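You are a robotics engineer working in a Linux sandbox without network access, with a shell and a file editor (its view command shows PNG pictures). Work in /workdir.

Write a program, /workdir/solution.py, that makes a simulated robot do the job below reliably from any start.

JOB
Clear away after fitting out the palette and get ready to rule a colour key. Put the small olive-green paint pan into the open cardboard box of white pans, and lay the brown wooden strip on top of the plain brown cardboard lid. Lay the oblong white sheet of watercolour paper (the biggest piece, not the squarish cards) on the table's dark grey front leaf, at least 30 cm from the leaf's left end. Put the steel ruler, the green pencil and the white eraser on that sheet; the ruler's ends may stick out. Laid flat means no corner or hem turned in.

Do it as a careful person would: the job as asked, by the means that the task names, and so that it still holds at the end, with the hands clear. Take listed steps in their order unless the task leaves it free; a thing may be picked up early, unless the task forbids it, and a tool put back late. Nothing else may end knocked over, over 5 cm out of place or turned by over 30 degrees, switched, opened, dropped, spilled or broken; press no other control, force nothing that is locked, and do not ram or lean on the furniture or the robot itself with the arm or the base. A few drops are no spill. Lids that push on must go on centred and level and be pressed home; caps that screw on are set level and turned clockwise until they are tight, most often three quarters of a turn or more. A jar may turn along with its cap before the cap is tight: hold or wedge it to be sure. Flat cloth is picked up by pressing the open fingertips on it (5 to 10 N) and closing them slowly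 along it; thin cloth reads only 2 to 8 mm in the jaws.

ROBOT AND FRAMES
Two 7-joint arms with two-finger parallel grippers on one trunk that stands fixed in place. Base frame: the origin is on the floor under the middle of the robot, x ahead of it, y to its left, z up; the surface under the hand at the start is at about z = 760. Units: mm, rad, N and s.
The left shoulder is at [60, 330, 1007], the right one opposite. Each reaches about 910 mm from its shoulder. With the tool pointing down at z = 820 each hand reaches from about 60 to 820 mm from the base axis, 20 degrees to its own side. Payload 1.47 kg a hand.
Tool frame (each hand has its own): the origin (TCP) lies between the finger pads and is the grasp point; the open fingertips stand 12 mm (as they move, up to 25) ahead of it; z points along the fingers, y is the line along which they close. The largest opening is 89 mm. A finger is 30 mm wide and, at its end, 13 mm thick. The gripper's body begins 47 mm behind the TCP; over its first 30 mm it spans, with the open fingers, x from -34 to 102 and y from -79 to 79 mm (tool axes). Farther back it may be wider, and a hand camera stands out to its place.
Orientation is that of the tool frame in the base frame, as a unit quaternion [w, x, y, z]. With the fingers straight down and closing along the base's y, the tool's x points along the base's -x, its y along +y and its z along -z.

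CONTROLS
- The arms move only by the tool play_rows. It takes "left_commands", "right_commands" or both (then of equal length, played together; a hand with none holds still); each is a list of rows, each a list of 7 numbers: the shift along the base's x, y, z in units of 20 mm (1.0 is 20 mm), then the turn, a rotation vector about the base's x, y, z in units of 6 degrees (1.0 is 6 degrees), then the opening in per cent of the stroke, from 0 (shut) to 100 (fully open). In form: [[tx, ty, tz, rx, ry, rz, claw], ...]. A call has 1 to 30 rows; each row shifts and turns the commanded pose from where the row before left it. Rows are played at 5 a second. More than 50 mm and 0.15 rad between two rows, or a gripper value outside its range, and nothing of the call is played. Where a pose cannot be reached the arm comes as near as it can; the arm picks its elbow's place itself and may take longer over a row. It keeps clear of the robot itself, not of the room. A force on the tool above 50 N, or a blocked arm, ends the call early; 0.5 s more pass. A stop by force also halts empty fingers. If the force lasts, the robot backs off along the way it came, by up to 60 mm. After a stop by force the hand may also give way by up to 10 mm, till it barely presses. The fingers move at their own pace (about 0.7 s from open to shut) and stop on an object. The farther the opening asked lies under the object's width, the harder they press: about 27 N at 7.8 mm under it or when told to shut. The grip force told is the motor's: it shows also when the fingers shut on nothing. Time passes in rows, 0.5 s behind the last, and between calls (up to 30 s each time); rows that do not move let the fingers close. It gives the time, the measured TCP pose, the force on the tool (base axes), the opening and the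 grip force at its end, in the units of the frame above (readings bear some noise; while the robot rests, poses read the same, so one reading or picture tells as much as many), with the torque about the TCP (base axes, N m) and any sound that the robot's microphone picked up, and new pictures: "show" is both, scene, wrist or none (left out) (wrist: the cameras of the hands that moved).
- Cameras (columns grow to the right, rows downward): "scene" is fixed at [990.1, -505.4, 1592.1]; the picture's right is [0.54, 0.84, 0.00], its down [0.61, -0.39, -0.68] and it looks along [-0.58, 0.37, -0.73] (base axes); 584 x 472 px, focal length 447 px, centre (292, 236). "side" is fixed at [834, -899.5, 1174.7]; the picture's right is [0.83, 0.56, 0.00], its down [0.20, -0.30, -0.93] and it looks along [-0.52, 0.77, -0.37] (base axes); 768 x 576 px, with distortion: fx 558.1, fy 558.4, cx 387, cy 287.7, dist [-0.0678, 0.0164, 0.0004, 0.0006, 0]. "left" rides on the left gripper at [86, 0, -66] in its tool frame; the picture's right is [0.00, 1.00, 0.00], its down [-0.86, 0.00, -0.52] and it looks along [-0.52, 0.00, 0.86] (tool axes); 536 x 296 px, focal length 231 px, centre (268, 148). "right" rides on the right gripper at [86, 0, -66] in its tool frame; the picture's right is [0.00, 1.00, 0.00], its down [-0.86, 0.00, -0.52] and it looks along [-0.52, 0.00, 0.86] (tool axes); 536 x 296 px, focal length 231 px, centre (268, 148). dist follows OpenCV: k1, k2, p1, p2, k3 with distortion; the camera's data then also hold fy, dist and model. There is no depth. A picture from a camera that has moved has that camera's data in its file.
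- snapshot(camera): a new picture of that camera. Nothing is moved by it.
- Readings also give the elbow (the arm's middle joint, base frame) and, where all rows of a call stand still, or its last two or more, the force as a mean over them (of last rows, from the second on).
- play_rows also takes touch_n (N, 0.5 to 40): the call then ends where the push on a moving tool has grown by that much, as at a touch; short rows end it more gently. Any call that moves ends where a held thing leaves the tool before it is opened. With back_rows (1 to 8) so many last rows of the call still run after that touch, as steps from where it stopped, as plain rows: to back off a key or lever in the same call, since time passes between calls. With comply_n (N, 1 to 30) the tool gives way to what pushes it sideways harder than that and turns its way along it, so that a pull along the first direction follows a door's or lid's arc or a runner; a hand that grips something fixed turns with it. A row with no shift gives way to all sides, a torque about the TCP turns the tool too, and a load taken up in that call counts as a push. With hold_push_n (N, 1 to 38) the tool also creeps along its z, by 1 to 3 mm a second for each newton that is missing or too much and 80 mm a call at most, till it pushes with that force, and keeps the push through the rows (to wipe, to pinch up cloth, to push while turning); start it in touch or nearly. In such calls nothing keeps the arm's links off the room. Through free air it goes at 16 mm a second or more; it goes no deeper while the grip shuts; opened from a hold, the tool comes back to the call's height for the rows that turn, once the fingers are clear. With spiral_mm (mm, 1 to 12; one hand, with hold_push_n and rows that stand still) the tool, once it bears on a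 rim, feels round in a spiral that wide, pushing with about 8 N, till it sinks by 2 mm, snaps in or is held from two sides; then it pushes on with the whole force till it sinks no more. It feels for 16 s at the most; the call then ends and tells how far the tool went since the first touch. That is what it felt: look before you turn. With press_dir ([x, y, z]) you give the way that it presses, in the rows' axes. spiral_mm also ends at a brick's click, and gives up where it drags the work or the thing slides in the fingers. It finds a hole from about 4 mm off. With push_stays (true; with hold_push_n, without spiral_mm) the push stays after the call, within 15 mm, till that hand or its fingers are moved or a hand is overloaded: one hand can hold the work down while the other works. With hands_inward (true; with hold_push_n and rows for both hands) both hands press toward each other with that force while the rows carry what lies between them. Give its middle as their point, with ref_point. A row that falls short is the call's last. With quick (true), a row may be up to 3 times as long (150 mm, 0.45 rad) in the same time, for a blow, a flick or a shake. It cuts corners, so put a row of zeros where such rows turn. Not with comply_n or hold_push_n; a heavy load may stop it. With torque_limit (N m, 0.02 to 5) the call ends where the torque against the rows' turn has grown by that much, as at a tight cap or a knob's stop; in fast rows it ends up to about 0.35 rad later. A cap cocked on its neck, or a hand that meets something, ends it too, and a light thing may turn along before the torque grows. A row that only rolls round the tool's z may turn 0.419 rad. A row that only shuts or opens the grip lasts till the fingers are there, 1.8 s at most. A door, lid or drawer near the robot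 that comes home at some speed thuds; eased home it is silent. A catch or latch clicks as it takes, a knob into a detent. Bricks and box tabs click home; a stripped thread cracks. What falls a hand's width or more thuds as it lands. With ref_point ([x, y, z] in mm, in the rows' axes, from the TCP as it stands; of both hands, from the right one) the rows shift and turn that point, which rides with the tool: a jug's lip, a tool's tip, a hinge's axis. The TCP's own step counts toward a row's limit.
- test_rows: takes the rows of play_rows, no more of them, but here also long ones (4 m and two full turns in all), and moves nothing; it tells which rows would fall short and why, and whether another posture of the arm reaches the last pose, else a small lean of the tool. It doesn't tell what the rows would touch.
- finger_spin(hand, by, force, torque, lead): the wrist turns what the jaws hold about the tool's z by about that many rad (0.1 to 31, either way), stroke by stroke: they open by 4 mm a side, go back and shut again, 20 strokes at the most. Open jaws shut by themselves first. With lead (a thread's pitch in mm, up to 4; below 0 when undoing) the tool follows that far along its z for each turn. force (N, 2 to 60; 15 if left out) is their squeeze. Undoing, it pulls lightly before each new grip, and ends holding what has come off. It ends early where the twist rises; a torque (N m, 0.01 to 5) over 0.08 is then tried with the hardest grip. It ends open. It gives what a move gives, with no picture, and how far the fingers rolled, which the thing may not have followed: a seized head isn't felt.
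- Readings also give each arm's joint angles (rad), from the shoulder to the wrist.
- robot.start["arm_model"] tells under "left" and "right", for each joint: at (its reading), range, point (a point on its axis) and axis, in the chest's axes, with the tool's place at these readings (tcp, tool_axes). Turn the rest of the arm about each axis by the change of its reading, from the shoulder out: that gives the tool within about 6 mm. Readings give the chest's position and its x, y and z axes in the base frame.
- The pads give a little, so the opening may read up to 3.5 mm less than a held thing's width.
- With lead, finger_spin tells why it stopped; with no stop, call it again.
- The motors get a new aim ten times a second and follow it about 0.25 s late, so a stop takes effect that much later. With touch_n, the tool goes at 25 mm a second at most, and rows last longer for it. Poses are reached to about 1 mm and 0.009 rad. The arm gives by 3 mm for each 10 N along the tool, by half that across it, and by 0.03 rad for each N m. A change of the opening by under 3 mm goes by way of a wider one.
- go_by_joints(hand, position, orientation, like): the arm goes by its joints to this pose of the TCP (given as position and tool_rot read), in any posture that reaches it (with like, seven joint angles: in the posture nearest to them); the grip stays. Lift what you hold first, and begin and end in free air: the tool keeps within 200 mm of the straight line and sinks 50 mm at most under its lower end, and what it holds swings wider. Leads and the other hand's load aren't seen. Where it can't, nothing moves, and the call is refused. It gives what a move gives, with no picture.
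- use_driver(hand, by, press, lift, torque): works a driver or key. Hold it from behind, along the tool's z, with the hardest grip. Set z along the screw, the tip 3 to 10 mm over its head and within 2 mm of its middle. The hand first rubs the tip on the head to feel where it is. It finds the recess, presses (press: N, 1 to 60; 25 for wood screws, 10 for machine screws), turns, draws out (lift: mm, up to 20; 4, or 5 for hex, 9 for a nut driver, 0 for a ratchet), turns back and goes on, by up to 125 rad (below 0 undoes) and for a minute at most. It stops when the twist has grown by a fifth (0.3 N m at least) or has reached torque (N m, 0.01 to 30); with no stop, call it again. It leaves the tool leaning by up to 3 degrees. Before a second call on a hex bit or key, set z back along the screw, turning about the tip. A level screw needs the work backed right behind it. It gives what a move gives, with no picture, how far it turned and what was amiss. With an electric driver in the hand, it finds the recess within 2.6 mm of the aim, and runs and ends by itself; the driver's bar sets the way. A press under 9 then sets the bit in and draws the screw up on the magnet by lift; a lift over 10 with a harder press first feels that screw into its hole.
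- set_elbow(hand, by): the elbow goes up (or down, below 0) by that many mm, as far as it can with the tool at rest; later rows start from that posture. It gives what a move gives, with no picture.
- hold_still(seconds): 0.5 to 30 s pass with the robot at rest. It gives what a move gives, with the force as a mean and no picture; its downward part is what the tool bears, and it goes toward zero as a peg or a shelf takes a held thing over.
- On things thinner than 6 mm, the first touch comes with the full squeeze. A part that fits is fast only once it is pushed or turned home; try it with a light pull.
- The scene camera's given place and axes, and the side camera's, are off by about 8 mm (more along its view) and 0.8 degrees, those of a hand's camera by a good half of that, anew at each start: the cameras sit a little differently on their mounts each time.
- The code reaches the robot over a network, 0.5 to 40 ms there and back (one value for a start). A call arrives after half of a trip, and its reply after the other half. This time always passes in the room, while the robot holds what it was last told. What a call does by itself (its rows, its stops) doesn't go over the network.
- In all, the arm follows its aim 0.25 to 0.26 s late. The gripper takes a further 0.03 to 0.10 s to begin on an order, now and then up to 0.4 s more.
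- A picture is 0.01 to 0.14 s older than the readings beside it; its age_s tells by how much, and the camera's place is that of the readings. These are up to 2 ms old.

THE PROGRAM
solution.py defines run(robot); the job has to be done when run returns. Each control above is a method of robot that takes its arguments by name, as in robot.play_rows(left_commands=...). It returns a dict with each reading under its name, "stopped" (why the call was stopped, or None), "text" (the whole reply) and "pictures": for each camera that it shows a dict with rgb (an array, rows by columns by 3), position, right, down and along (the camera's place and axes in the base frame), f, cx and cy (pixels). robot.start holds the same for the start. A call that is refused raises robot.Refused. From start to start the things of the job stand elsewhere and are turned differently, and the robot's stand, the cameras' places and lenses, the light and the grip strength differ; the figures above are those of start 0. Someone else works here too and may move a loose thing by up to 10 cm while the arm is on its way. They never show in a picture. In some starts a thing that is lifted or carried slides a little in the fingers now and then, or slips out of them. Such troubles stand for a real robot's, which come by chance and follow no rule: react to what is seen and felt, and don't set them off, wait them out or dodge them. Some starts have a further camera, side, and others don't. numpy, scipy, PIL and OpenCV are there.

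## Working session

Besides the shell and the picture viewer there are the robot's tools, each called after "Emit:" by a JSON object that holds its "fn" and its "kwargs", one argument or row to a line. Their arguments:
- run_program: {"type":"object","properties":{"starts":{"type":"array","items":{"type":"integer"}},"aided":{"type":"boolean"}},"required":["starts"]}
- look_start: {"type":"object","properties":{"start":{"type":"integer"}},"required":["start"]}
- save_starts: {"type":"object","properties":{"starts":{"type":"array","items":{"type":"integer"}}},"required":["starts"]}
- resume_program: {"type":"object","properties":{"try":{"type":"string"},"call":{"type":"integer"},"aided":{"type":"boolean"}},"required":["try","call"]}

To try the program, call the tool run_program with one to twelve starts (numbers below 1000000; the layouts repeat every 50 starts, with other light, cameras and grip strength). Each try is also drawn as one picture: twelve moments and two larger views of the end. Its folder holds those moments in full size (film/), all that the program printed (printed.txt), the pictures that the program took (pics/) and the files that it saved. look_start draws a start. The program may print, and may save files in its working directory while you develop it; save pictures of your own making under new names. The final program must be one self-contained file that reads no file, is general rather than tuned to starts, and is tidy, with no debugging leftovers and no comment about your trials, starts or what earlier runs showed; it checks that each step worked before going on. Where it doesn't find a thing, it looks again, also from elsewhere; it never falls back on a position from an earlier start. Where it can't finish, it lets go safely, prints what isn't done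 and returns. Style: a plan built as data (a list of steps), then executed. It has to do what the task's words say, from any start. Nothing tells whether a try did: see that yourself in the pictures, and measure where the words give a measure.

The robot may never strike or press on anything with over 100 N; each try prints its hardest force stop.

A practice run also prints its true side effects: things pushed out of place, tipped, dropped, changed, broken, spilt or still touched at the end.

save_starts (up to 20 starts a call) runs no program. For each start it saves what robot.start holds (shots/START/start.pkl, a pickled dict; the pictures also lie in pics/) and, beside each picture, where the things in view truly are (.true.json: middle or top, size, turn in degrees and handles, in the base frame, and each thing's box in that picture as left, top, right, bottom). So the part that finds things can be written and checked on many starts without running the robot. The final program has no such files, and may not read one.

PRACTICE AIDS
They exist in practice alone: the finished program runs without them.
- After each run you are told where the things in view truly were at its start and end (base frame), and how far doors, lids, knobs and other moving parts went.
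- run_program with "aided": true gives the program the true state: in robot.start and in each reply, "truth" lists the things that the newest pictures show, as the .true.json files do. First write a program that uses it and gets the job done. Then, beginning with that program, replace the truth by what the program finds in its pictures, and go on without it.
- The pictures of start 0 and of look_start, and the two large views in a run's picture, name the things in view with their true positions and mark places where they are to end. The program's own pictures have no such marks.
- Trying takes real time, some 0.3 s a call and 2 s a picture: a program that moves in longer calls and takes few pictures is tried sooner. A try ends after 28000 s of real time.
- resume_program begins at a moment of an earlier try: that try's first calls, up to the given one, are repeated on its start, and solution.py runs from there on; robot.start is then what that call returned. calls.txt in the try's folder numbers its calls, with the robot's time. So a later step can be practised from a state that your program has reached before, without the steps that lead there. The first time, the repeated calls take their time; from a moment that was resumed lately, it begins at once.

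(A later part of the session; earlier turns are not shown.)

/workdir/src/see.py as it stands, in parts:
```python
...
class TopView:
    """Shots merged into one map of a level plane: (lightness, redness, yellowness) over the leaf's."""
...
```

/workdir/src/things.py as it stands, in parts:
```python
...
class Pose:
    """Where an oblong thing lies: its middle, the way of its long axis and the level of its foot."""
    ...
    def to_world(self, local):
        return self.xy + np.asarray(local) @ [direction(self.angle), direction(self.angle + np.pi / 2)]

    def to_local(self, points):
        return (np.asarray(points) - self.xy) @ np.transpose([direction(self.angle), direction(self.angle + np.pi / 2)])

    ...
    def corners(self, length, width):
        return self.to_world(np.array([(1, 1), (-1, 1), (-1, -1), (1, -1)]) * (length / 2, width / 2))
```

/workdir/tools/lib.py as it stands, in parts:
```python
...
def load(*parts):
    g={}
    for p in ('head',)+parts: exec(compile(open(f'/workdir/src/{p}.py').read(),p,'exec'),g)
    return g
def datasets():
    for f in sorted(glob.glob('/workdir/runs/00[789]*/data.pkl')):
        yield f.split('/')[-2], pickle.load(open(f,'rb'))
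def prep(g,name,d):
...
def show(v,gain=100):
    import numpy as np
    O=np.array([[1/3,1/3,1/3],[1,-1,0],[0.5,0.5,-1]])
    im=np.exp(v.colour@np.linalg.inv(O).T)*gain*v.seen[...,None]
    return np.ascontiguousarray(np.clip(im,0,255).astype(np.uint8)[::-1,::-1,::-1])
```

```bash
cd /workdir && cat src/see.py src/things.py src/find.py tools/lib.py tools/t_find.py
```

```text
OPPONENT = np.array([[1 / 3, 1 / 3, 1 / 3], [1, -1, 0], [0.5, 0.5, -1]], np.float32)


class TopView:
    """Shots merged into one map of a level plane: (lightness, redness, yellowness) over the leaf's."""

    def __init__(self, shots, z, bounds=(230, 960, -820, 900), cell=1.5):
        self.grid, self.cell = make_grid(*bounds, cell), cell
        total = np.zeros((*self.grid.shape[:2], 3), np.float32)
        weights = np.zeros(self.grid.shape[:2], np.float32)
        for shot in shots:
            colour, weight = shot.from_above(self.grid, z)
            weight = weight ** 2
            total += (colour - shot.leaf_colour) * weight[..., None]
            weights += weight
        self.seen = weights > 0
        self.colour = (total / np.maximum(weights, 1e-9)[..., None]) @ OPPONENT.T


def balance(shot, known):
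    """Gives the shot the leaf's colour at its own exposure, by comparing it with known shots."""
    grid = make_grid(280, 960, -720, 720, 5.0)
    colour, weight = shot.from_above(grid, TABLE_Z)
    usable = (weight > 0) & (colour.max(2) < np.log(245))
    if not known:
        shot.leaf_colour = np.median(colour[usable & (abs(grid[..., 0] - 440) < 60)], 0)
        return
    steps = []
    for other in known:
        theirs, their_weight = other.from_above(grid, TABLE_Z)
        both = usable & (their_weight > 0) & (theirs.max(2) < np.log(245))
        steps.append((colour - theirs + other.leaf_colour)[both])
    steps = np.concatenate(steps)
    shot.leaf_colour = np.median(steps, 0) if len(steps) > 50 else known[-1].leaf_colour
@dataclass(frozen=True)
class Kind:
    """What a thing is like. Sizes are in mm; colours as in TopView, each with its spread."""
    name: str
    length: float
    width: float
    height: float
    colour: tuple
    spread: tuple
    filling: tuple = None        # colour and spread of what an open box holds
    seen_length: float = None    # the part that has the colour, if not the whole
    look_from: float = 170       # camera distance for a close look


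PAN = Kind("olive pan", 30, 19, 10, (-0.1, -0.05, 0.31), (0.55, 0.07, 0.11))
STRIP = Kind("wooden strip", 108, 15, 10, (-0.05, 0.21, 0.57), (0.45, 0.08, 0.12))
BOX = Kind("box of pans", 112, 98, 34, (-0.4, 0.14, 0.33), (0.7, 0.11, 0.17),
           filling=((0.1, 0.0, 0.06), (0.7, 0.07, 0.1)), look_from=190)
LID = Kind("cardboard lid", 118, 104, 20, (0.1, 0.12, 0.31), (0.35, 0.06, 0.08), look_from=210)
SHEET = Kind("sheet", 180, 125, 0.5, (0.72, 0.02, 0.09), (0.3, 0.05, 0.06), look_from=250)
RULER = Kind("ruler", 315, 30, 2, (0.6, -0.01, 0.025), (0.28, 0.05, 0.055), look_from=310)
PENCIL = Kind("pencil", 173, 7.5, 7, (-0.2, -0.48, 0.24), (0.7, 0.26, 0.18), seen_length=133, look_from=210)
ERASER = Kind("eraser", 62, 22, 12, (0.7, 0.02, 0.08), (0.32, 0.06, 0.08))


def direction(angle):
    return np.array([np.cos(angle), np.sin(angle)])


def wrap(angle, period=2 * np.pi):
    return (angle + period / 2) % period - period / 2


@dataclass(frozen=True)
class Pose:
    """Where an oblong thing lies: its middle, the way of its long axis and the level of its foot."""
    x: float
    y: float
    angle: float
    z: float = TABLE_Z

    @property
    def xy(self):
        return np.array([self.x, self.y])

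    def to_world(self, local):
        return self.xy + np.asarray(local) @ [direction(self.angle), direction(self.angle + np.pi / 2)]

    def to_local(self, points):
        return (np.asarray(points) - self.xy) @ np.transpose([direction(self.angle), direction(self.angle + np.pi / 2)])

    def offset(self, along=0.0, across=0.0, turn=0.0, up=0.0):
        return Pose(*self.to_world([along, across]), self.angle + turn, self.z + up)

    def corners(self, length, width):
        return self.to_world(np.array([(1, 1), (-1, 1), (-1, -1), (1, -1)]) * (length / 2, width / 2))
def likeness(colours, mean, spread):
    d2 = (((colours - np.float32(mean)) / np.float32(spread)) ** 2).sum(-1)
    return 1 / (1 + (d2 / 1.5) ** 2)


class Matcher:
    """Scores how well an oblong of one kind fits a top view at given poses."""

    def __init__(self, view, kind):
        self.view, self.kind = view, kind
        self.half = np.array([kind.seen_length or kind.length, kind.width]) / 2
        rim = likeness(view.colour, kind.colour, kind.spread)
        self.inner = likeness(view.colour, *kind.filling) if kind.filling else rim
        self.layers = np.dstack([view.colour * np.float32([1, 2, 2]), rim])
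        self.cover = np.dstack([self.inner * view.seen, view.seen]).astype(np.float32)

    def sample(self, image, poses, local):
        c, s = np.cos(poses[:, 2:]), np.sin(poses[:, 2:])
        x, y = ((poses[:, :2] - self.view.grid[0, 0]) / self.view.cell).T[..., None]
        u, v = local.T / self.view.cell
        return cv2.remap(image, np.float32(y + u * s + v * c), np.float32(x + u * c - v * s), cv2.INTER_LINEAR)

    def fill(self, poses):
        """The likeness of the oblong's inside, and the share of it that is in view."""
        span = self.half - min(10, self.half[1] * 0.55)
        local = np.array([(u, v) for u in np.linspace(-1, 1, 9) for v in (-1, 0, 1)]) * span
        like, seen = self.sample(self.cover, poses, local).mean(1).T
        return like / (seen + 1e-3), seen

    def sides(self, poses, reach, count):
        """For each side: how far it parts the kind's colour from something else."""
        along = np.linspace(-0.85, 0.85, count)
        normals = np.repeat([(1, 0), (-1, 0), (0, 1), (0, -1)], count, axis=0)
        points = (normals + np.tile(along, 4)[:, None] * (normals == 0)) * self.half
        inward = 1.3 if self.kind.filling else np.minimum(reach, self.half * 0.6)
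        inside = self.sample(self.layers, poses, points - normals * inward)
        outside = self.sample(self.layers, poses, points + normals * reach)
        seen = self.sample(self.cover, poses, points + normals * reach)[..., 1] > 0.99
        step = np.linalg.norm(inside[..., :3] - outside[..., :3], axis=-1)
        edge = np.where(seen, step / (step + 0.15) * (0.3 + 0.7 * inside[..., 3]), 0.2)
        return edge.reshape(len(poses), 4, count).mean(2)

    def score(self, poses, reach, count=6):
        out = []
        for part in np.array_split(poses, len(poses) // 20000 + 1):
            like, seen = self.fill(part)
            edges = np.exp(np.log(self.sides(part, reach, count) + 0.02).mean(1))
            out.append(like * edges * np.minimum(1, seen / 0.7))
        return np.concatenate(out)

    def refine(self, pose):
        steps = np.array(list(itertools.product(range(-2, 3), repeat=3))) / (1, 1, self.half.max())
        for size, reach in ((2.5, 4.0), (1.2, 2.5), (0.6, 2.0), (0.3, 2.0)):
            for _ in range(4):
                trials = pose + steps * size
                scores = self.score(trials, reach, 16)
                if scores.max() <= scores[len(steps) // 2]:
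                    break
                pose = trials[scores.argmax()]
        return float(self.score(pose[None], 3.0, 16)[0]), pose

    def search(self, allowed):
        """The best fits whose middles lie in the allowed cells, as (score, pose), best first."""
        step = float(np.clip(self.half[1] / 2, 3, 6))
        every = max(1, round(step / self.view.cell))
        size = max(1, round(self.half[1] / self.view.cell))
        likely = (cv2.blur(self.cover[..., 0], (size, size)) > 0.25) & allowed
        if self.kind.filling:
            wall = cv2.blur(self.layers[..., 3] * self.view.seen, (3 * size, 3 * size))
            likely &= wall > 0.02
        spots = self.view.grid[::every, ::every][likely[::every, ::every]]
        angles = np.arange(0, np.pi, min(0.26, 1.3 * step / np.linalg.norm(self.half)))
        if not len(spots):
            return []
        poses = np.c_[np.repeat(spots, len(angles), axis=0), np.tile(angles, len(spots))]
        scores = self.score(poses, step, 4)
        fits = []
        while len(fits) < 6 and scores.max() > 0.03:
            best = poses[scores.argmax()]
            fits.append(self.refine(best))
            close = np.linalg.norm(poses[:, :2] - best[:2], axis=1) < 4 * step
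            scores[close & (abs(wrap(poses[:, 2] - best[2], np.pi)) < 0.5)] = 0
        return sorted(fits, key=lambda fit: -fit[0])
import pickle,glob,time,sys,os
def load(*parts):
    g={}
    for p in ('head',)+parts: exec(compile(open(f'/workdir/src/{p}.py').read(),p,'exec'),g)
    return g
def datasets():
    for f in sorted(glob.glob('/workdir/runs/00[789]*/data.pkl')):
        yield f.split('/')[-2], pickle.load(open(f,'rb'))
def prep(g,name,d):
    import numpy as np
    M=pickle.load(open('/workdir/mounts.pkl','rb'))[name]
    S=[];C=[]
    for p in d['survey']:
        s=g['Shot'](p,M[p['cam']]); g['balance'](s,S); S.append(s)
    for p in d['close']:
        s=g['Shot'](p,M[p['cam']]); g['balance'](s,S); s.tag=p['tag']; C.append(s)
    return S,C
def show(v,gain=100):
    import numpy as np
    O=np.array([[1/3,1/3,1/3],[1,-1,0],[0.5,0.5,-1]])
    im=np.exp(v.colour@np.linalg.inv(O).T)*gain*v.seen[...,None]
    return np.ascontiguousarray(np.clip(im,0,255).astype(np.uint8)[::-1,::-1,::-1])
from lib import *
g=load('cam','see','things','find'); globals().update(g); np.set_printoptions(precision=2,suppress=True,linewidth=200)
K={'pan':PAN,'cardboard box':BOX,'wooden strip':STRIP,'cardboard box lid':LID,'watercolour paper sheet':SHEET,'steel ruler':RULER,'pencil':PENCIL,'eraser':ERASER}
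def tp(t):
    if 'corners' in t:
        C=np.array(t['corners'])[:,:2]; e=C[1]-C[0]+C[2]-C[3]; return Pose(*C.mean(0),np.arctan2(e[1],e[0]))
    return Pose(*t['centre'][:2],np.radians(t['yaw']+(90 if t['size'][0]<t['size'][1] else 0)))
R={}
for name,d in datasets():
    S,C=prep(g,name,d); L=d['truth']['table front leaf']['top']
    for n,k in K.items():
        if len(sys.argv)>1 and not any(a in n for a in sys.argv[1:]): continue
        T=tp(d['truth'][n]); z=760+k.height*(0.65 if k is PENCIL else 1)+(2 if k in(BOX,LID,STRIP) else 0)
        for mode in('survey','close'):
            t=time.time()
            v=TopView(S,z) if mode=='survey' else TopView([c for c in C if c.tag==n][:1],z,(T.x-240,T.x+240,T.y-240,T.y+240),1.0)
            f=Matcher(v,k).search(v.grid[...,0]>L[0]-130)
            good=[(s,p) for s,p in f if np.hypot(*(p[:2]-T.xy))<20 and abs(wrap(p[2]-T.angle,np.pi))<0.3]
            bad=[(s,p) for s,p in f if not(np.hypot(*(p[:2]-T.xy))<20 and abs(wrap(p[2]-T.angle,np.pi))<0.3)]
            e=[*T.to_local(good[0][1][:2]),np.degrees(wrap(good[0][1][2]-T.angle,np.pi))] if good else [np.nan]*3
            R.setdefault((n,mode),[]).append([good[0][0] if good else 0,bad[0][0] if bad else 0,*e,time.time()-t])
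            if not good or (bad and bad[0][0]>0.75*good[0][0]): print(name,n,mode,good[:1],bad[:1],T)
for k,v in R.items():
    v=np.array(v); print(k,'true min %.2f med %.2f false max %.2f'%(v[:,0].min(),np.median(v[:,0]),v[:,1].max()),'mean',np.nanmean(v[:,2:5],0),'maxerr',np.nanmax(abs(v[:,2:5]),0),'t %.1f'%v[:,5].mean())
```

```bash
cd /workdir && cat exp/e5.py && cat exp/base.py && cat tools/t_cal.py tools/t_mos.py && ls runs
```

```text
import numpy as np, pickle
from scipy.spatial.transform import Rotation as Rot
np.set_printoptions(suppress=True, precision=1)
def orient(h, lean):
    return Rot.from_euler('ZYX', [h, -lean, np.pi])
SH={'left':np.array([60,330,1007.]),'right':np.array([60,-330,1007.])}
def stretch(side,p,h,lean):
    z=orient(h,lean).apply([0,0,1]); F=p-247*z-SH[side]; a=F@z; b=np.linalg.norm(F-a*z)
    return np.hypot(a,b-76)
SETTLE=False
class Rig:
    def __init__(s,robot):
        s.robot=robot; s.r=robot.start; s.h={'left':-np.pi,'right':np.pi}; s.l={'left':0.,'right':0.}
    def go(s,goals,show=None):
        st={}
        for k,(p,h,l) in goals.items():
            w,x,y,z=s.r[k+'_tool_rot']; st[k]=(np.array(s.r[k+'_position']),Rot.from_quat([x,y,z,w]))
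        n=int(max(max(np.linalg.norm(goals[k][0]-st[k][0])/42,np.hypot(goals[k][1]-s.h[k],goals[k][2]-s.l[k])/0.135) for k in goals))+1
        rows={}
        for k,(p,h,l) in goals.items():
            p0,R=st[k]; rr=[]
            for i in range(1,n+1):
                R1=orient(s.h[k]+(h-s.h[k])*i/n,s.l[k]+(l-s.l[k])*i/n)
                rr.append([*map(float,(p-p0)/n/20),*map(float,(R1*R.inv()).as_rotvec(degrees=True)/6),100.]); R=R1
            rows[k]=rr+[[0]*6+[100.]]*2; s.h[k]=h; s.l[k]=l
        N=n+2
        for a in range(0,N,30):
            kw={'show':show} if show and a+30>=N else {}
            s.r=s.robot.play_rows(**{k+'_commands':v[a:a+30] for k,v in rows.items()},**kw)
        if SETTLE:
            for j in range(2):
                r=s.robot.hold_still(seconds=0.5)
                print('   drift',[np.array(r[k+'_position'])-s.r[k+'_position'] for k in goals],[np.abs(np.array(r[k+'_joint angles'])-s.r[k+'_joint angles']).max().round(3) for k in goals],[np.array(r[k+'_position'])-goals[k][0] for k in goals])
                s.r.update({k:v for k,v in r.items() if k not in('pictures','truth')})
        for k in (goals if 0 else []):
            print(k,'t',s.r['t'],'err',np.array(s.r[k+'_position'])-goals[k][0],'stretch %.0f'%stretch(k,*goals[k]),s.r[k+'_joint angles'],s.r[k+'_elbow'],s.r['stopped'])
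        return s.r
def view(x,y,z,h,l):
    h,l=np.radians([h,l]); return (np.array([x,y,z])-orient(h,l).apply([86,0,-66]),h,l)
def run(robot):
    G=Rig(robot); out={'survey':[],'close':[],'truth':{}}
    def keep(r,where,tag=None):
        for c,p in r['pictures'].items():
            if c in('left','right'): out[where].append(dict(p,cam=c,tag=tag,truth=r['truth']))
        for t in r['truth']:
            n=t['name']
            if n=='full pan' and t['centre'][2]<767: n='pan'
            elif 'pan' in n: n+=str(t['centre'])
            out['truth'][n]=t
    keep(robot.start,'survey')
    for l,r in ((view(500,540,1140,0,22),view(500,-520,1140,0,22)),
                (view(720,330,1110,0,31),view(720,-400,1110,0,31)),
                (view(620,90,1060,-70,28),view(480,-220,1140,0,22)),
                (view(480,230,1140,0,22),view(700,-150,1060,70,28))):
        keep(G.go({'left':l,'right':r},'wrist'),'survey')
    rng=np.random.default_rng()
    for side,names in (('right',['pan','cardboard box','cardboard box','cardboard box lid','wooden strip']),('left',['steel ruler','watercolour paper sheet','pencil','eraser'])):
        if side=='left': G.go({'right':view(450,-480,1100,0,10)})
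        for i,n in enumerate(names):
            t=out['truth'][n]; c=np.array(t['centre'])+[*rng.normal(0,4,2),0]
            az=np.arctan2(*(c-SH[side])[1::-1]); yaw=np.radians(t.get('yaw',0)+(90 if n=='pan' else 0))
            h=az+(yaw-az+np.pi/2)%np.pi-np.pi/2
            d={'steel ruler':300,'watercolour paper sheet':230,'pencil':220,'cardboard box lid':200}.get(n,170)
            if 'box' in n or 'sheet' in n: h=az+(0.8 if i==2 else 0)
            for lean in np.radians([15,10,5,0,20,25,31,38,45]):
                R=orient(h,lean); p=c-R.apply([-0.52,0,0.86])*d-R.apply([86,0,-66])
                if 230<stretch(side,p,h,lean)<630: break
            keep(G.go({side:(p,h,lean)},'wrist'),'close',n)
    pickle.dump(out,open('data.pkl','wb'))
import numpy as np, pickle, time
np.set_printoptions(suppress=True)
from scipy.spatial.transform import Rotation as Rot

def down(yaw=0.0, pitch=0.0):
    return Rot.from_euler('z', yaw) * Rot.from_euler('y', np.pi + pitch)

class Arm:
    def __init__(s, robot, side):
        s.robot, s.side = robot, side
        s.claw = 100.0
        s.take(robot.start)
    def take(s, r):
        s.r = r
        k = s.side
        s.p = np.array(r[k+'_position'], float)
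        w, x, y, z = r[k+'_tool_rot']
        s.R = Rot.from_quat([x, y, z, w])
        s.f = np.array(r[k+'_contact_force']); s.open = r[k+'_opening']; s.ff = r[k+'_finger_force']
        return r
    def say(s, tag):
        print(f"{tag}: t={s.r['t']} p={s.p} rv={np.round((s.R*down().inv()).as_rotvec(degrees=True),2)} f={s.f} open={s.open} ff={s.ff} tq={s.r[s.side+'_ft_torque']} stop={str(s.r["stopped"])[:70]}")
    def play(s, rows, **kw):
        rows = [[float(v) for v in r] for r in rows]
        s.claw = rows[-1][6]
        return s.take(s.robot.play_rows(**{s.side+'_commands': rows}, **kw))
    def move(s, p=None, R=None, mm=None, step=40, n=None, rest=0, **kw):
        d = np.zeros(3) if p is None else np.array(p, float) - s.p
        rv = np.zeros(3) if R is None else (R * s.R.inv()).as_rotvec()
        claw = s.claw if mm is None else min(100, mm/89*100)
        n = n or int(max(1, np.ceil(np.linalg.norm(d)/step), np.ceil(np.linalg.norm(rv)/0.14)))
        rows = [[*(d/n/20), *(np.degrees(rv)/n/6), claw]]*n + [[0]*6+[claw]]*rest
        while len(rows) > 30:
            s.play(rows[:30]); rows = rows[30:]
        return s.play(rows, **kw)
    def snap(s, cam=None):
        return s.robot.snapshot(camera=cam or s.side)['pictures'][cam or s.side]

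def thing(r, name):
    return [t for t in (r['truth']['things'] if isinstance(r['truth'],dict) else r['truth']) if t['name']==name]
from lib import *
globals().update(load('cam')); np.set_printoptions(precision=1,suppress=True,linewidth=200)
out={}
for name,d in datasets():
    mounts={'left':np.zeros(6),'right':np.zeros(6)}
    S=[Shot(p,mounts[p['cam']]) for p in d['survey']]
    t=time.time(); n=calibrate(S,list(mounts.values())); t=time.time()-t
    out[name]={k:v.copy() for k,v in mounts.items()}
    # check on the sheet's corners in the close view
    p=[p for p in d['close'] if 'sheet' in p['tag']][0]; s=Shot(p,mounts['left'])
    C=np.array(d['truth']['watercolour paper sheet']['corners']); uv=s.pixels(C).astype(np.float32)
    r=cv2.cornerSubPix(s.log.mean(2),uv.copy().reshape(-1,1,2),(5,5),(-1,-1),(3,30,0.01)).reshape(-1,2)
    at,run=s.rays(r); e=at[:2]+run*(at[2]-760.3)-C[:,:2]
    print(name,n,'%.1fs'%t,[np.r_[np.degrees(m[:3])*10,m[3:]] for m in mounts.values()],'err',e.mean(0),np.abs(e).max().round(1))
pickle.dump(out,open('/workdir/mounts.pkl','wb'))
from lib import *
g=load('cam','see'); globals().update(g)
ims=[]
for name,d in datasets():
    if name in('009_start3','009_start11','009_start26'):
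        S,C=prep(g,name,d); ims.append(show(TopView(S,761)))
cv2.imwrite('/workdir/pics/m.png',np.vstack(ims))
003_start0
004_start4
005_start4
006_start4
007_start0
007_start27
008_start1
009_start11
009_start12
009_start18
009_start2
009_start21
009_start25
009_start26
009_start3
009_start4
009_start6
```

```bash
cd /workdir && python3 tools/t_mos.py && python3 -c "
import pickle
d=pickle.load(open('runs/009_start3/data.pkl','rb'))
for n,t in d['truth'].items(): print(n,t)
"
```

```text
pan {'name': 'full pan', 'centre': [490.0, -289.0, 765.0], 'size': [19.0, 30.0, 10.0], 'yaw': 29.0, 'tilt': 0, 'foot_top_z': [760.0, 770.0]}
cardboard box {'name': 'cardboard box', 'centre': [684.0, -448.0, 779.0], 'size': [98.0, 112.0, 34.0], 'yaw': 177.0, 'tilt': 0, 'foot_top_z': [762.0, 796.0]}
wooden strip {'name': 'wooden strip', 'centre': [627.0, -122.0, 767.0], 'size': [108.0, 15.0, 10.0], 'yaw': -82.0, 'tilt': 0, 'foot_top_z': [762.0, 772.0]}
cardboard box lid {'name': 'cardboard box lid', 'centre': [740.0, -130.0, 772.0], 'size': [104.0, 118.0, 20.0], 'yaw': -90.0, 'tilt': 0, 'foot_top_z': [762.0, 782.0]}
watercolour paper sheet {'name': 'watercolour paper sheet', 'centre': [745.0, 150.0, 760.0], 'corners': [[811.0, 62.0, 760.0], [804.0, 242.0, 760.0], [679.0, 238.0, 760.0], [686.0, 58.0, 760.0]], 'top_z': 760.0}
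table front leaf {'name': 'table front leaf', 'top': [441.0, -200.0, 760.0], 'size': [1200.0, 256.0], 'yaw': -90.0}
steel ruler {'name': 'steel ruler', 'centre': [632.0, 118.0, 762.0], 'size': [315.0, 30.0, 2.0], 'yaw': -88.0, 'tilt': 0, 'foot_top_z': [760.0, 764.0]}
pencil {'name': 'pencil', 'centre': [410.0, 9.0, 764.0], 'size': [173.0, 7.0, 8.0], 'yaw': -52.0, 'tilt': 0, 'foot_top_z': [760.0, 768.0]}
eraser {'name': 'eraser', 'centre': [462.0, 329.0, 766.0], 'size': [62.0, 22.0, 12.0], 'yaw': 8.0, 'tilt': 0, 'foot_top_z': [760.0, 772.0]}
full pan[656.0, -416.0, 789.0] {'name': 'full pan', 'centre': [656.0, -416.0, 789.0], 'size': [19.0, 30.0, 10.0], 'yaw': -90.0, 'tilt': 0, 'foot_top_z': [784.0, 794.0]}
full pan[661.0, -428.0, 779.0] {'name': 'full pan', 'centre': [661.0, -428.0, 779.0], 'size': [19.0, 30.0, 10.0], 'yaw': 178.0, 'tilt': 180, 'foot_top_z': [774.0, 784.0]}
half pan[673.0, -403.0, 779.0] {'name': 'half pan', 'centre': [673.0, -403.0, 779.0], 'size': [16.0, 19.0, 10.0], 'yaw': -92.0, 'tilt': 179, 'foot_top_z': [774.0, 784.0]}
full pan[657.0, -460.0, 779.0] {'name': 'full pan', 'centre': [657.0, -460.0, 779.0], 'size': [19.0, 30.0, 10.0], 'yaw': 178.0, 'tilt': 0, 'foot_top_z': [774.0, 784.0]}
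full pan[700.0, -407.0, 789.0] {'name': 'full pan', 'centre': [700.0, -407.0, 789.0], 'size': [19.0, 30.0, 10.0], 'yaw': -91.0, 'tilt': 0, 'foot_top_z': [784.0, 794.0]}
full pan[685.0, -432.0, 779.0] {'name': 'full pan', 'centre': [685.0, -432.0, 779.0], 'size': [19.0, 30.0, 10.0], 'yaw': 179.0, 'tilt': 0, 'foot_top_z': [774.0, 784.0]}
full pan[648.0, -482.0, 769.0] {'name': 'full pan', 'centre': [648.0, -482.0, 769.0], 'size': [19.0, 30.0, 10.0], 'yaw': 179.0, 'tilt': 180, 'foot_top_z': [764.0, 774.0]}
kitchen scale tare button {'name': 'kitchen scale tare button', 'centre': [614.0, 495.0, 779.0], 'handles': [[614.0, 495.0, 781.0]], 'moves': 'slides', 'axis': [0.0, 0.0, -1.0], 'now': -0.0, 'shut_open': [0.0, 2.0]}
full pan[649.0, -447.0, 769.0] {'name': 'full pan', 'centre': [649.0, -447.0, 769.0], 'size': [19.0, 30.0, 10.0], 'yaw': 176.0, 'tilt': 0, 'foot_top_z': [764.0, 774.0]}
half pan[653.0, -403.0, 779.0] {'name': 'half pan', 'centre': [653.0, -403.0, 779.0], 'size': [16.0, 19.0, 10.0], 'yaw': -92.0, 'tilt': 180, 'foot_top_z': [774.0, 784.0]}
half pan[705.0, -427.0, 789.0] {'name': 'half pan', 'centre': [705.0, -427.0, 789.0], 'size': [16.0, 19.0, 10.0], 'yaw': 179.0, 'tilt': 0, 'foot_top_z': [784.0, 794.0]}
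full pan[715.0, -448.0, 789.0] {'name': 'full pan', 'centre': [715.0, -448.0, 789.0], 'size': [19.0, 30.0, 10.0], 'yaw': -90.0, 'tilt': 0, 'foot_top_z': [784.0, 794.0]}
full pan[698.0, -405.0, 779.0] {'name': 'full pan', 'centre': [698.0, -405.0, 779.0], 'size': [19.0, 30.0, 10.0], 'yaw': -92.0, 'tilt': 180, 'foot_top_z': [774.0, 784.0]}
round brush {'name': 'round brush', 'centre': [845.0, 218.0, 764.0], 'size': [213.0, 9.0, 9.0], 'yaw': -88.0, 'tilt': 9, 'foot_top_z': [757.0, 771.0]}
flat brush {'name': 'flat brush', 'centre': [881.0, 224.0, 764.0], 'size': [211.0, 12.0, 10.0], 'yaw': -92.0, 'tilt': 9, 'foot_top_z': [756.0, 772.0]}
sponge {'name': 'sponge', 'centre': [656.0, 427.0, 776.0], 'corners': [[705.0, 450.0, 763.0], [616.0, 463.0, 763.0], [608.0, 404.0, 763.0], [696.0, 391.0, 777.0]], 'top_z': 792.0}
fine brush {'name': 'fine brush', 'centre': [911.0, 228.0, 763.0], 'size': [213.0, 6.0, 6.0], 'yaw': -86.0, 'tilt': 9, 'foot_top_z': [759.0, 767.0]}
paper tin lid {'name': 'paper tin lid', 'centre': [901.0, -57.0, 781.0], 'handles': [[870.0, -80.0, 776.0]], 'moves': 'turns', 'axis': [-0.6, 0.8, 0.0], 'pivot': [932.0, -34.0, 776.0], 'now': -0.0, 'shut_open': [0.0, 150.0]}
paper tin {'name': 'paper tin', 'centre': [901.0, -56.0, 770.0], 'size': [162.0, 73.0, 16.0], 'yaw': -53.0, 'tilt': 0, 'foot_top_z': [762.0, 777.0]}
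half pan[844.0, -178.0, 769.0] {'name': 'half pan', 'centre': [844.0, -178.0, 769.0], 'size': [16.0, 19.0, 10.0], 'yaw': -80.0, 'tilt': 2, 'foot_top_z': [763.0, 774.0]}
half pan[862.0, -168.0, 768.0] {'name': 'half pan', 'centre': [862.0, -168.0, 768.0], 'size': [16.0, 19.0, 10.0], 'yaw': -80.0, 'tilt': 178, 'foot_top_z': [763.0, 774.0]}
clear plastic bag {'name': 'clear plastic bag', 'centre': [870.0, -182.0, 770.0], 'corners': [[929.0, -209.0, 773.0], [920.0, -141.0, 772.0], [806.0, -154.0, 769.0], [816.0, -227.0, 770.0]], 'top_z': 782.0}
half pan[870.0, -187.0, 769.0] {'name': 'half pan', 'centre': [870.0, -187.0, 769.0], 'size': [16.0, 19.0, 10.0], 'yaw': -90.0, 'tilt': 1, 'foot_top_z': [763.0, 774.0]}
half pan[887.0, -166.0, 769.0] {'name': 'half pan', 'centre': [887.0, -166.0, 769.0], 'size': [16.0, 19.0, 10.0], 'yaw': -61.0, 'tilt': 2, 'foot_top_z': [763.0, 774.0]}
half pan[893.0, -189.0, 769.0] {'name': 'half pan', 'centre': [893.0, -189.0, 769.0], 'size': [16.0, 19.0, 10.0], 'yaw': -103.0, 'tilt': 177, 'foot_top_z': [763.0, 774.0]}
full pan[681.0, -464.0, 779.0] {'name': 'full pan', 'centre': [681.0, -464.0, 779.0], 'size': [19.0, 30.0, 10.0], 'yaw': 178.0, 'tilt': 180, 'foot_top_z': [774.0, 784.0]}
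half pan[716.0, -469.0, 789.0] {'name': 'half pan', 'centre': [716.0, -469.0, 789.0], 'size': [16.0, 19.0, 10.0], 'yaw': -99.0, 'tilt': 179, 'foot_top_z': [784.0, 794.0]}
half pan[850.0, -196.0, 768.0] {'name': 'half pan', 'centre': [850.0, -196.0, 768.0], 'size': [16.0, 19.0, 10.0], 'yaw': -93.0, 'tilt': 178, 'foot_top_z': [763.0, 774.0]}
square watercolour card {'name': 'square watercolour card', 'centre': [918.0, -53.0, 783.0], 'corners': [[981.0, -58.0, 783.0], [924.0, 10.0, 783.0], [856.0, -47.0, 783.0], [913.0, -115.0, 783.0]], 'top_z': 783.0}
small watercolour card {'name': 'small watercolour card', 'centre': [916.0, -66.0, 784.0], 'corners': [[961.0, -97.0, 784.0], [932.0, -13.0, 784.0], [871.0, -35.0, 784.0], [901.0, -119.0, 784.0]], 'top_z': 784.0}
full pan[671.0, -483.0, 769.0] {'name': 'full pan', 'centre': [671.0, -483.0, 769.0], 'size': [19.0, 30.0, 10.0], 'yaw': 179.0, 'tilt': 0, 'foot_top_z': [764.0, 774.0]}
kitchen scale {'name': 'kitchen scale', 'centre': [700.0, 550.0, 769.0], 'size': [170.0, 220.0, 18.0], 'yaw': -90.0, 'tilt': 0, 'foot_top_z': [760.0, 778.0]}
```

View /workdir/pics/m.png

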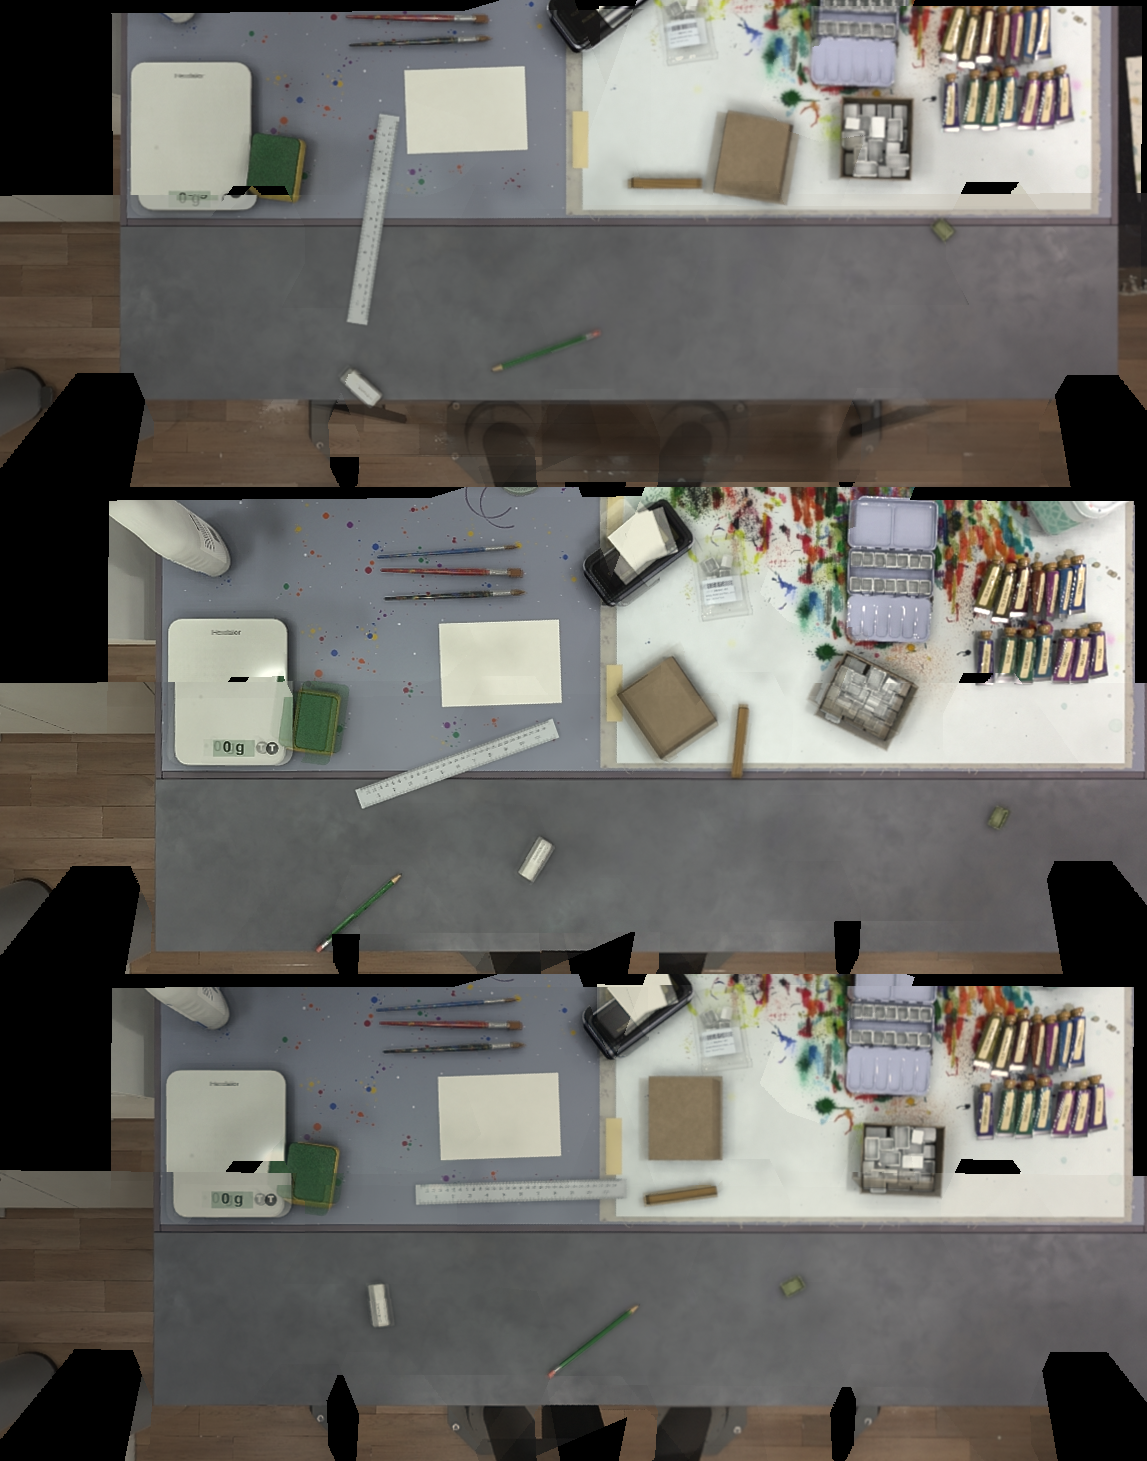

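View /workdir/start0/pics/000_scene.png

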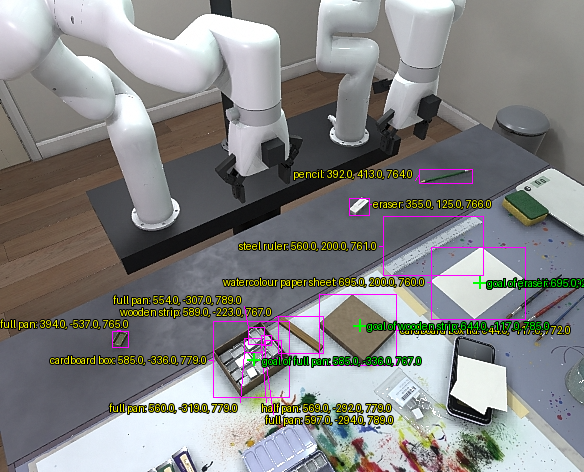

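```bash
cd /workdir && cat > tools/t_box.py <<'EOF'
from lib import *
g=load('cam','see','things','find'); globals().update(g)
def tp(t): return Pose(*t['centre'][:2],np.radians(t['yaw']+(90 if t['size'][0]<t['size'][1] else 0)))
ims=[];ys=[]
for name,d in list(datasets())[:10]:
    S,C=prep(g,name,d); T=tp(d['truth']['cardboard box']); b=(T.x-90,T.x+90,T.y-90,T.y+90)
    row=[]
    for sh in ([c for c in C if c.tag=='cardboard box'][:1],S):
        v=TopView(sh,796,b,0.6); im=show(v,130)
        P=(T.corners(112,98)-v.grid[0,0])/0.6
        for p in P: cv2.circle(im,(int(im.shape[1]-1-p[1]),int(im.shape[0]-1-p[0])),2,(0,0,255),-1)
        row.append(im[:300,:300])
    ims.append(np.vstack(row))
cv2.imwrite('/workdir/pics/m.png',np.vstack([np.hstack(ims[:5]),np.hstack(ims[5:10])]))
EOF
python3 tools/t_box.py
```

```text
(no output)
```

View /workdir/pics/m.png

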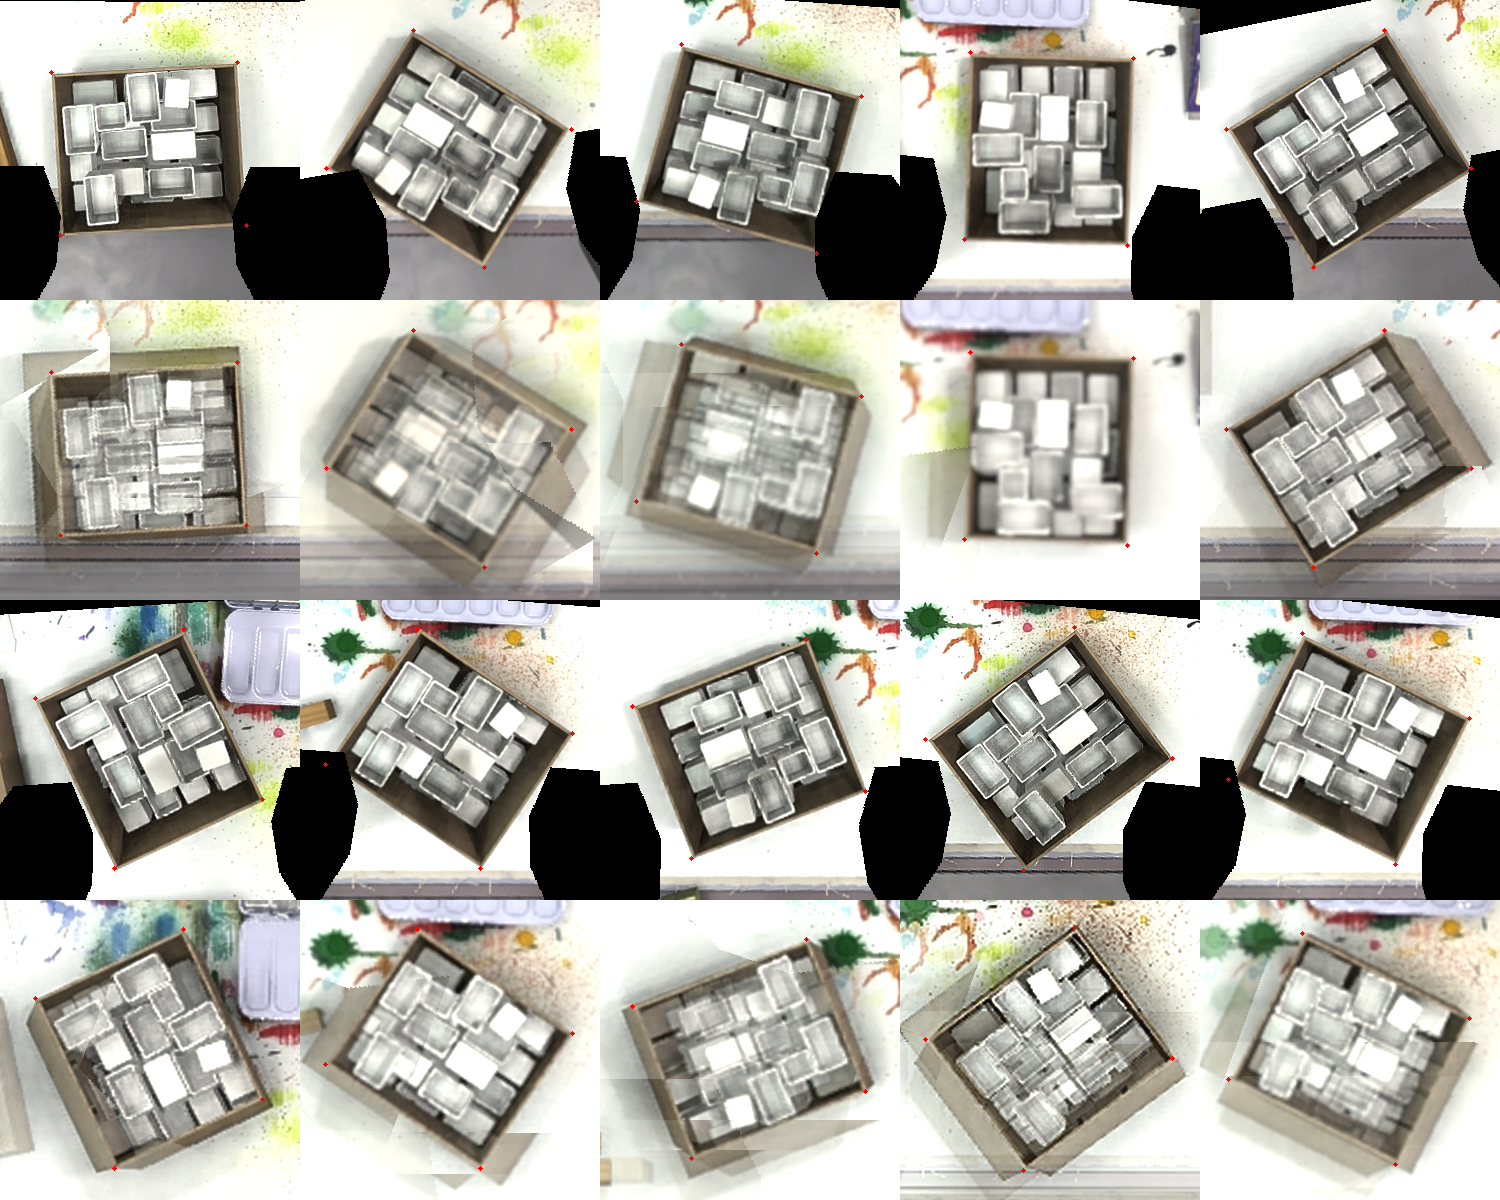

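```bash
cd /workdir && cat tools/truth.py; cat > tools/t_reach.py <<'EOF'
from lib import *
import json
g=load('cam','things'); globals().update(g)
SH={'L':np.array([60,330,1007.]),'R':np.array([60,-330,1007.])}
def stretch(side,p,h,lean):
    z=Rotation.from_euler('ZYX',[h,-lean,np.pi]).apply([0,0,1]); F=p-247*z-SH[side]; a=F@z; return np.hypot(a,np.linalg.norm(F-a*z)-76)
def tp(t):
    if 'corners' in t:
        C=np.array(t['corners'])[:,:2]; e=C[1]-C[0]; f=C[2]-C[1]; return Pose(*C.mean(0),np.arctan2(e[1],e[0])),np.linalg.norm(e),np.linalg.norm(f)
    return Pose(*t['centre'][:2],np.radians(t['yaw']+(90 if t['size'][0]<t['size'][1] else 0))),max(t['size'][:2]),min(t['size'][:2])
for s in range(30):
    T={}
    for f in glob.glob(f'/workdir/shots/{s}/pics/*.true.json'):
        J=json.load(open(f)); J=J['things'] if isinstance(J,dict) else J
        for t in J:
            n=t['name']
            if n=='full pan' and t['centre'][2]<767: n='pan'
            elif 'pan' in n or 'leaf' in n or ('size' not in t and 'corners' not in t): continue
            T[n]=tp(t)
    out=[]
    for n in('pan','wooden strip','cardboard box','cardboard box lid','steel ruler','pencil','eraser'):
        if n not in T: out.append(n[:5]+' ?'); continue
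        P,l,w=T[n]
        if 'box' in n: out.append('%s r%d'%(n[-3:],np.hypot(P.x-60,P.y+330))); continue
        side='R' if n in('pan','wooden strip') else 'L'
        best=min((max(0,v-620)+max(0,230-v)+le*.01,v,le) for h in(P.angle,P.angle+np.pi) for le in range(10,41,5) for v in [stretch(side,np.array([P.x,P.y,785]),h,np.radians(le))])
        F=P.to_world([(a,sg*(w/2+b)) for a in(-15,0,15) for b in(0,10,21) for sg in(1,-1)])
        c=min((np.linalg.norm(np.maximum(abs(Q.to_local(F))-(ql/2,qw/2),0),axis=1).min(),m[-5:]) for m,(Q,ql,qw) in T.items() if m!=n)
        out.append('%s %d@%d%s'%(n[:6],best[1],best[2],' !%d%s'%c if c[0]<10 else ''))
    print(s,' | '.join(out))
EOF
python3 tools/t_reach.py
```

```text
import json,glob,pickle,numpy as np
def truth(s):
    out={}
    for f in sorted(glob.glob(f'/workdir/shots/{s}/pics/*.true.json')):
        for t in json.load(open(f))['things']:
            key=t['name']
            if key in('full pan','half pan'):
                if t['centre'][0]<520 and t['foot_top_z'][0]<762 : key='pan'
                else: key=key+str(t['centre'])
            out.setdefault(key,t)
    return out
def start(s): return pickle.load(open(f'/workdir/shots/{s}/start.pkl','rb'))
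0 pan 276@10 | wooden 422@10 | box r525 | lid r621 | steel  431@10 | pencil 248@10 | eraser 251@10
1 pan 249@10 | wooden 440@10 | box r544 | lid r662 | steel  458@10 | pencil 238@10 | eraser 404@10
2 pan 318@10 | wooden 567@10 | box r639 | lid r724 | steel  509@10 !0sheet | pencil 406@10 | eraser 365@10 !0encil
3 pan 341@10 | wooden 520@10 | box r635 | lid r708 | steel  519@10 | pencil 357@10 | eraser 284@10
4 pan 409@10 | wooden 470@10 | box r621 | lid r669 | steel  363@10 | pencil 446@10 | eraser 235@10
5 pan 342@10 | wooden 508@10 | box r588 | lid r724 | steel  425@10 | pencil 377@10 | eraser 268@10
6 pan 370@10 | wooden 613@10 | box r635 | lid r674 | steel  552@10 | pencil 252@10 | eraser 437@10
7 pan 238@10 | wooden 537@10 | box r534 | lid r669 | steel  458@10 !5sheet | pencil 299@10 | eraser 295@10
8 pan 357@10 | wooden 535@10 | box r648 | lid r689 | steel  491@10 | pencil 330@10 | eraser 505@10 !8ruler
9 pan 308@10 | wooden 527@10 | box r648 | lid r725 | steel  475@10 | pencil 423@10 | eraser 279@10
10 pan 364@10 | wooden 471@10 | box r663 | lid r716 | steel  522@10 !0sheet | pencil 335@10 | eraser 303@10
11 pan 488@10 | wooden 576@10 | box r694 | lid r669 | steel  454@10 | pencil 339@10 | eraser 280@10
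12 pan 475@10 | wooden 619@30 !0x lid | box r652 | lid r789 | steel  520@10 | pencil 336@10 | eraser 345@10
13 pan 441@10 | wooden 571@10 | box r701 | lid r771 | steel  530@10 | pencil 418@10 | eraser 342@10
14 pan 335@10 | wooden 500@10 | box r636 | lid r697 | steel  441@10 | pencil 335@10 | eraser 241@20
15 pan 409@10 | wooden 535@10 | box r701 | lid r749 | steel  539@10 | pencil 432@10 | eraser 299@10
16 pan 235@10 | wooden 618@15 | box r689 | lid r702 | steel  522@10 | pencil 501@10 | eraser 408@10
17 pan 399@10 | wooden 500@10 !4x lid | box r538 | lid r678 | steel  402@10 | pencil 262@10 | eraser 345@10
18 pan 382@10 | wooden 538@10 | box r746 | lid r755 | steel  518@10 | pencil 400@10 | eraser 325@10
19 pan 352@10 | wooden 558@10 | box r622 | lid r708 | steel  491@10 | pencil 373@10 | eraser 342@10
20 pan 299@10 | wooden 445@10 | box r586 | lid r603 | steel  431@10 | pencil 237@10 | eraser 302@10
21 pan 443@10 | wooden 515@10 !2x lid | box r639 | lid r709 | steel  478@10 | pencil 299@10 | eraser 339@10
22 pan 313@10 | wooden 529@10 !0x lid | box r630 | lid r693 | steel  480@10 !5sheet | pencil 413@10 | eraser 231@10
23 pan 362@10 | wooden 509@10 | box r574 | lid r666 | steel  457@10 !3sheet | pencil 251@10 | eraser 341@10
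24 pan 411@10 | wooden 504@10 | box r589 | lid r733 | steel  464@10 | pencil 362@10 | eraser 263@10
25 pan 318@10 | wooden 424@10 | box r568 | lid r656 | steel  445@10 | pencil 238@35 | eraser 394@10
26 pan 365@10 | wooden 414@10 | box r590 | lid r612 | steel  399@10 | pencil 232@15 | eraser 294@10
27 pan 421@10 | wooden 592@10 | box r649 | lid r789 | steel  541@10 | pencil 512@10 !9ruler | eraser 388@10
28 pan 386@10 | wooden 529@10 !0x lid | box r610 | lid r722 | steel  481@10 | pencil 288@10 | eraser 315@10
29 pan 445@10 | wooden 604@10 | box r586 | lid r695 | steel  481@10 | pencil 373@10 | eraser 236@10
```

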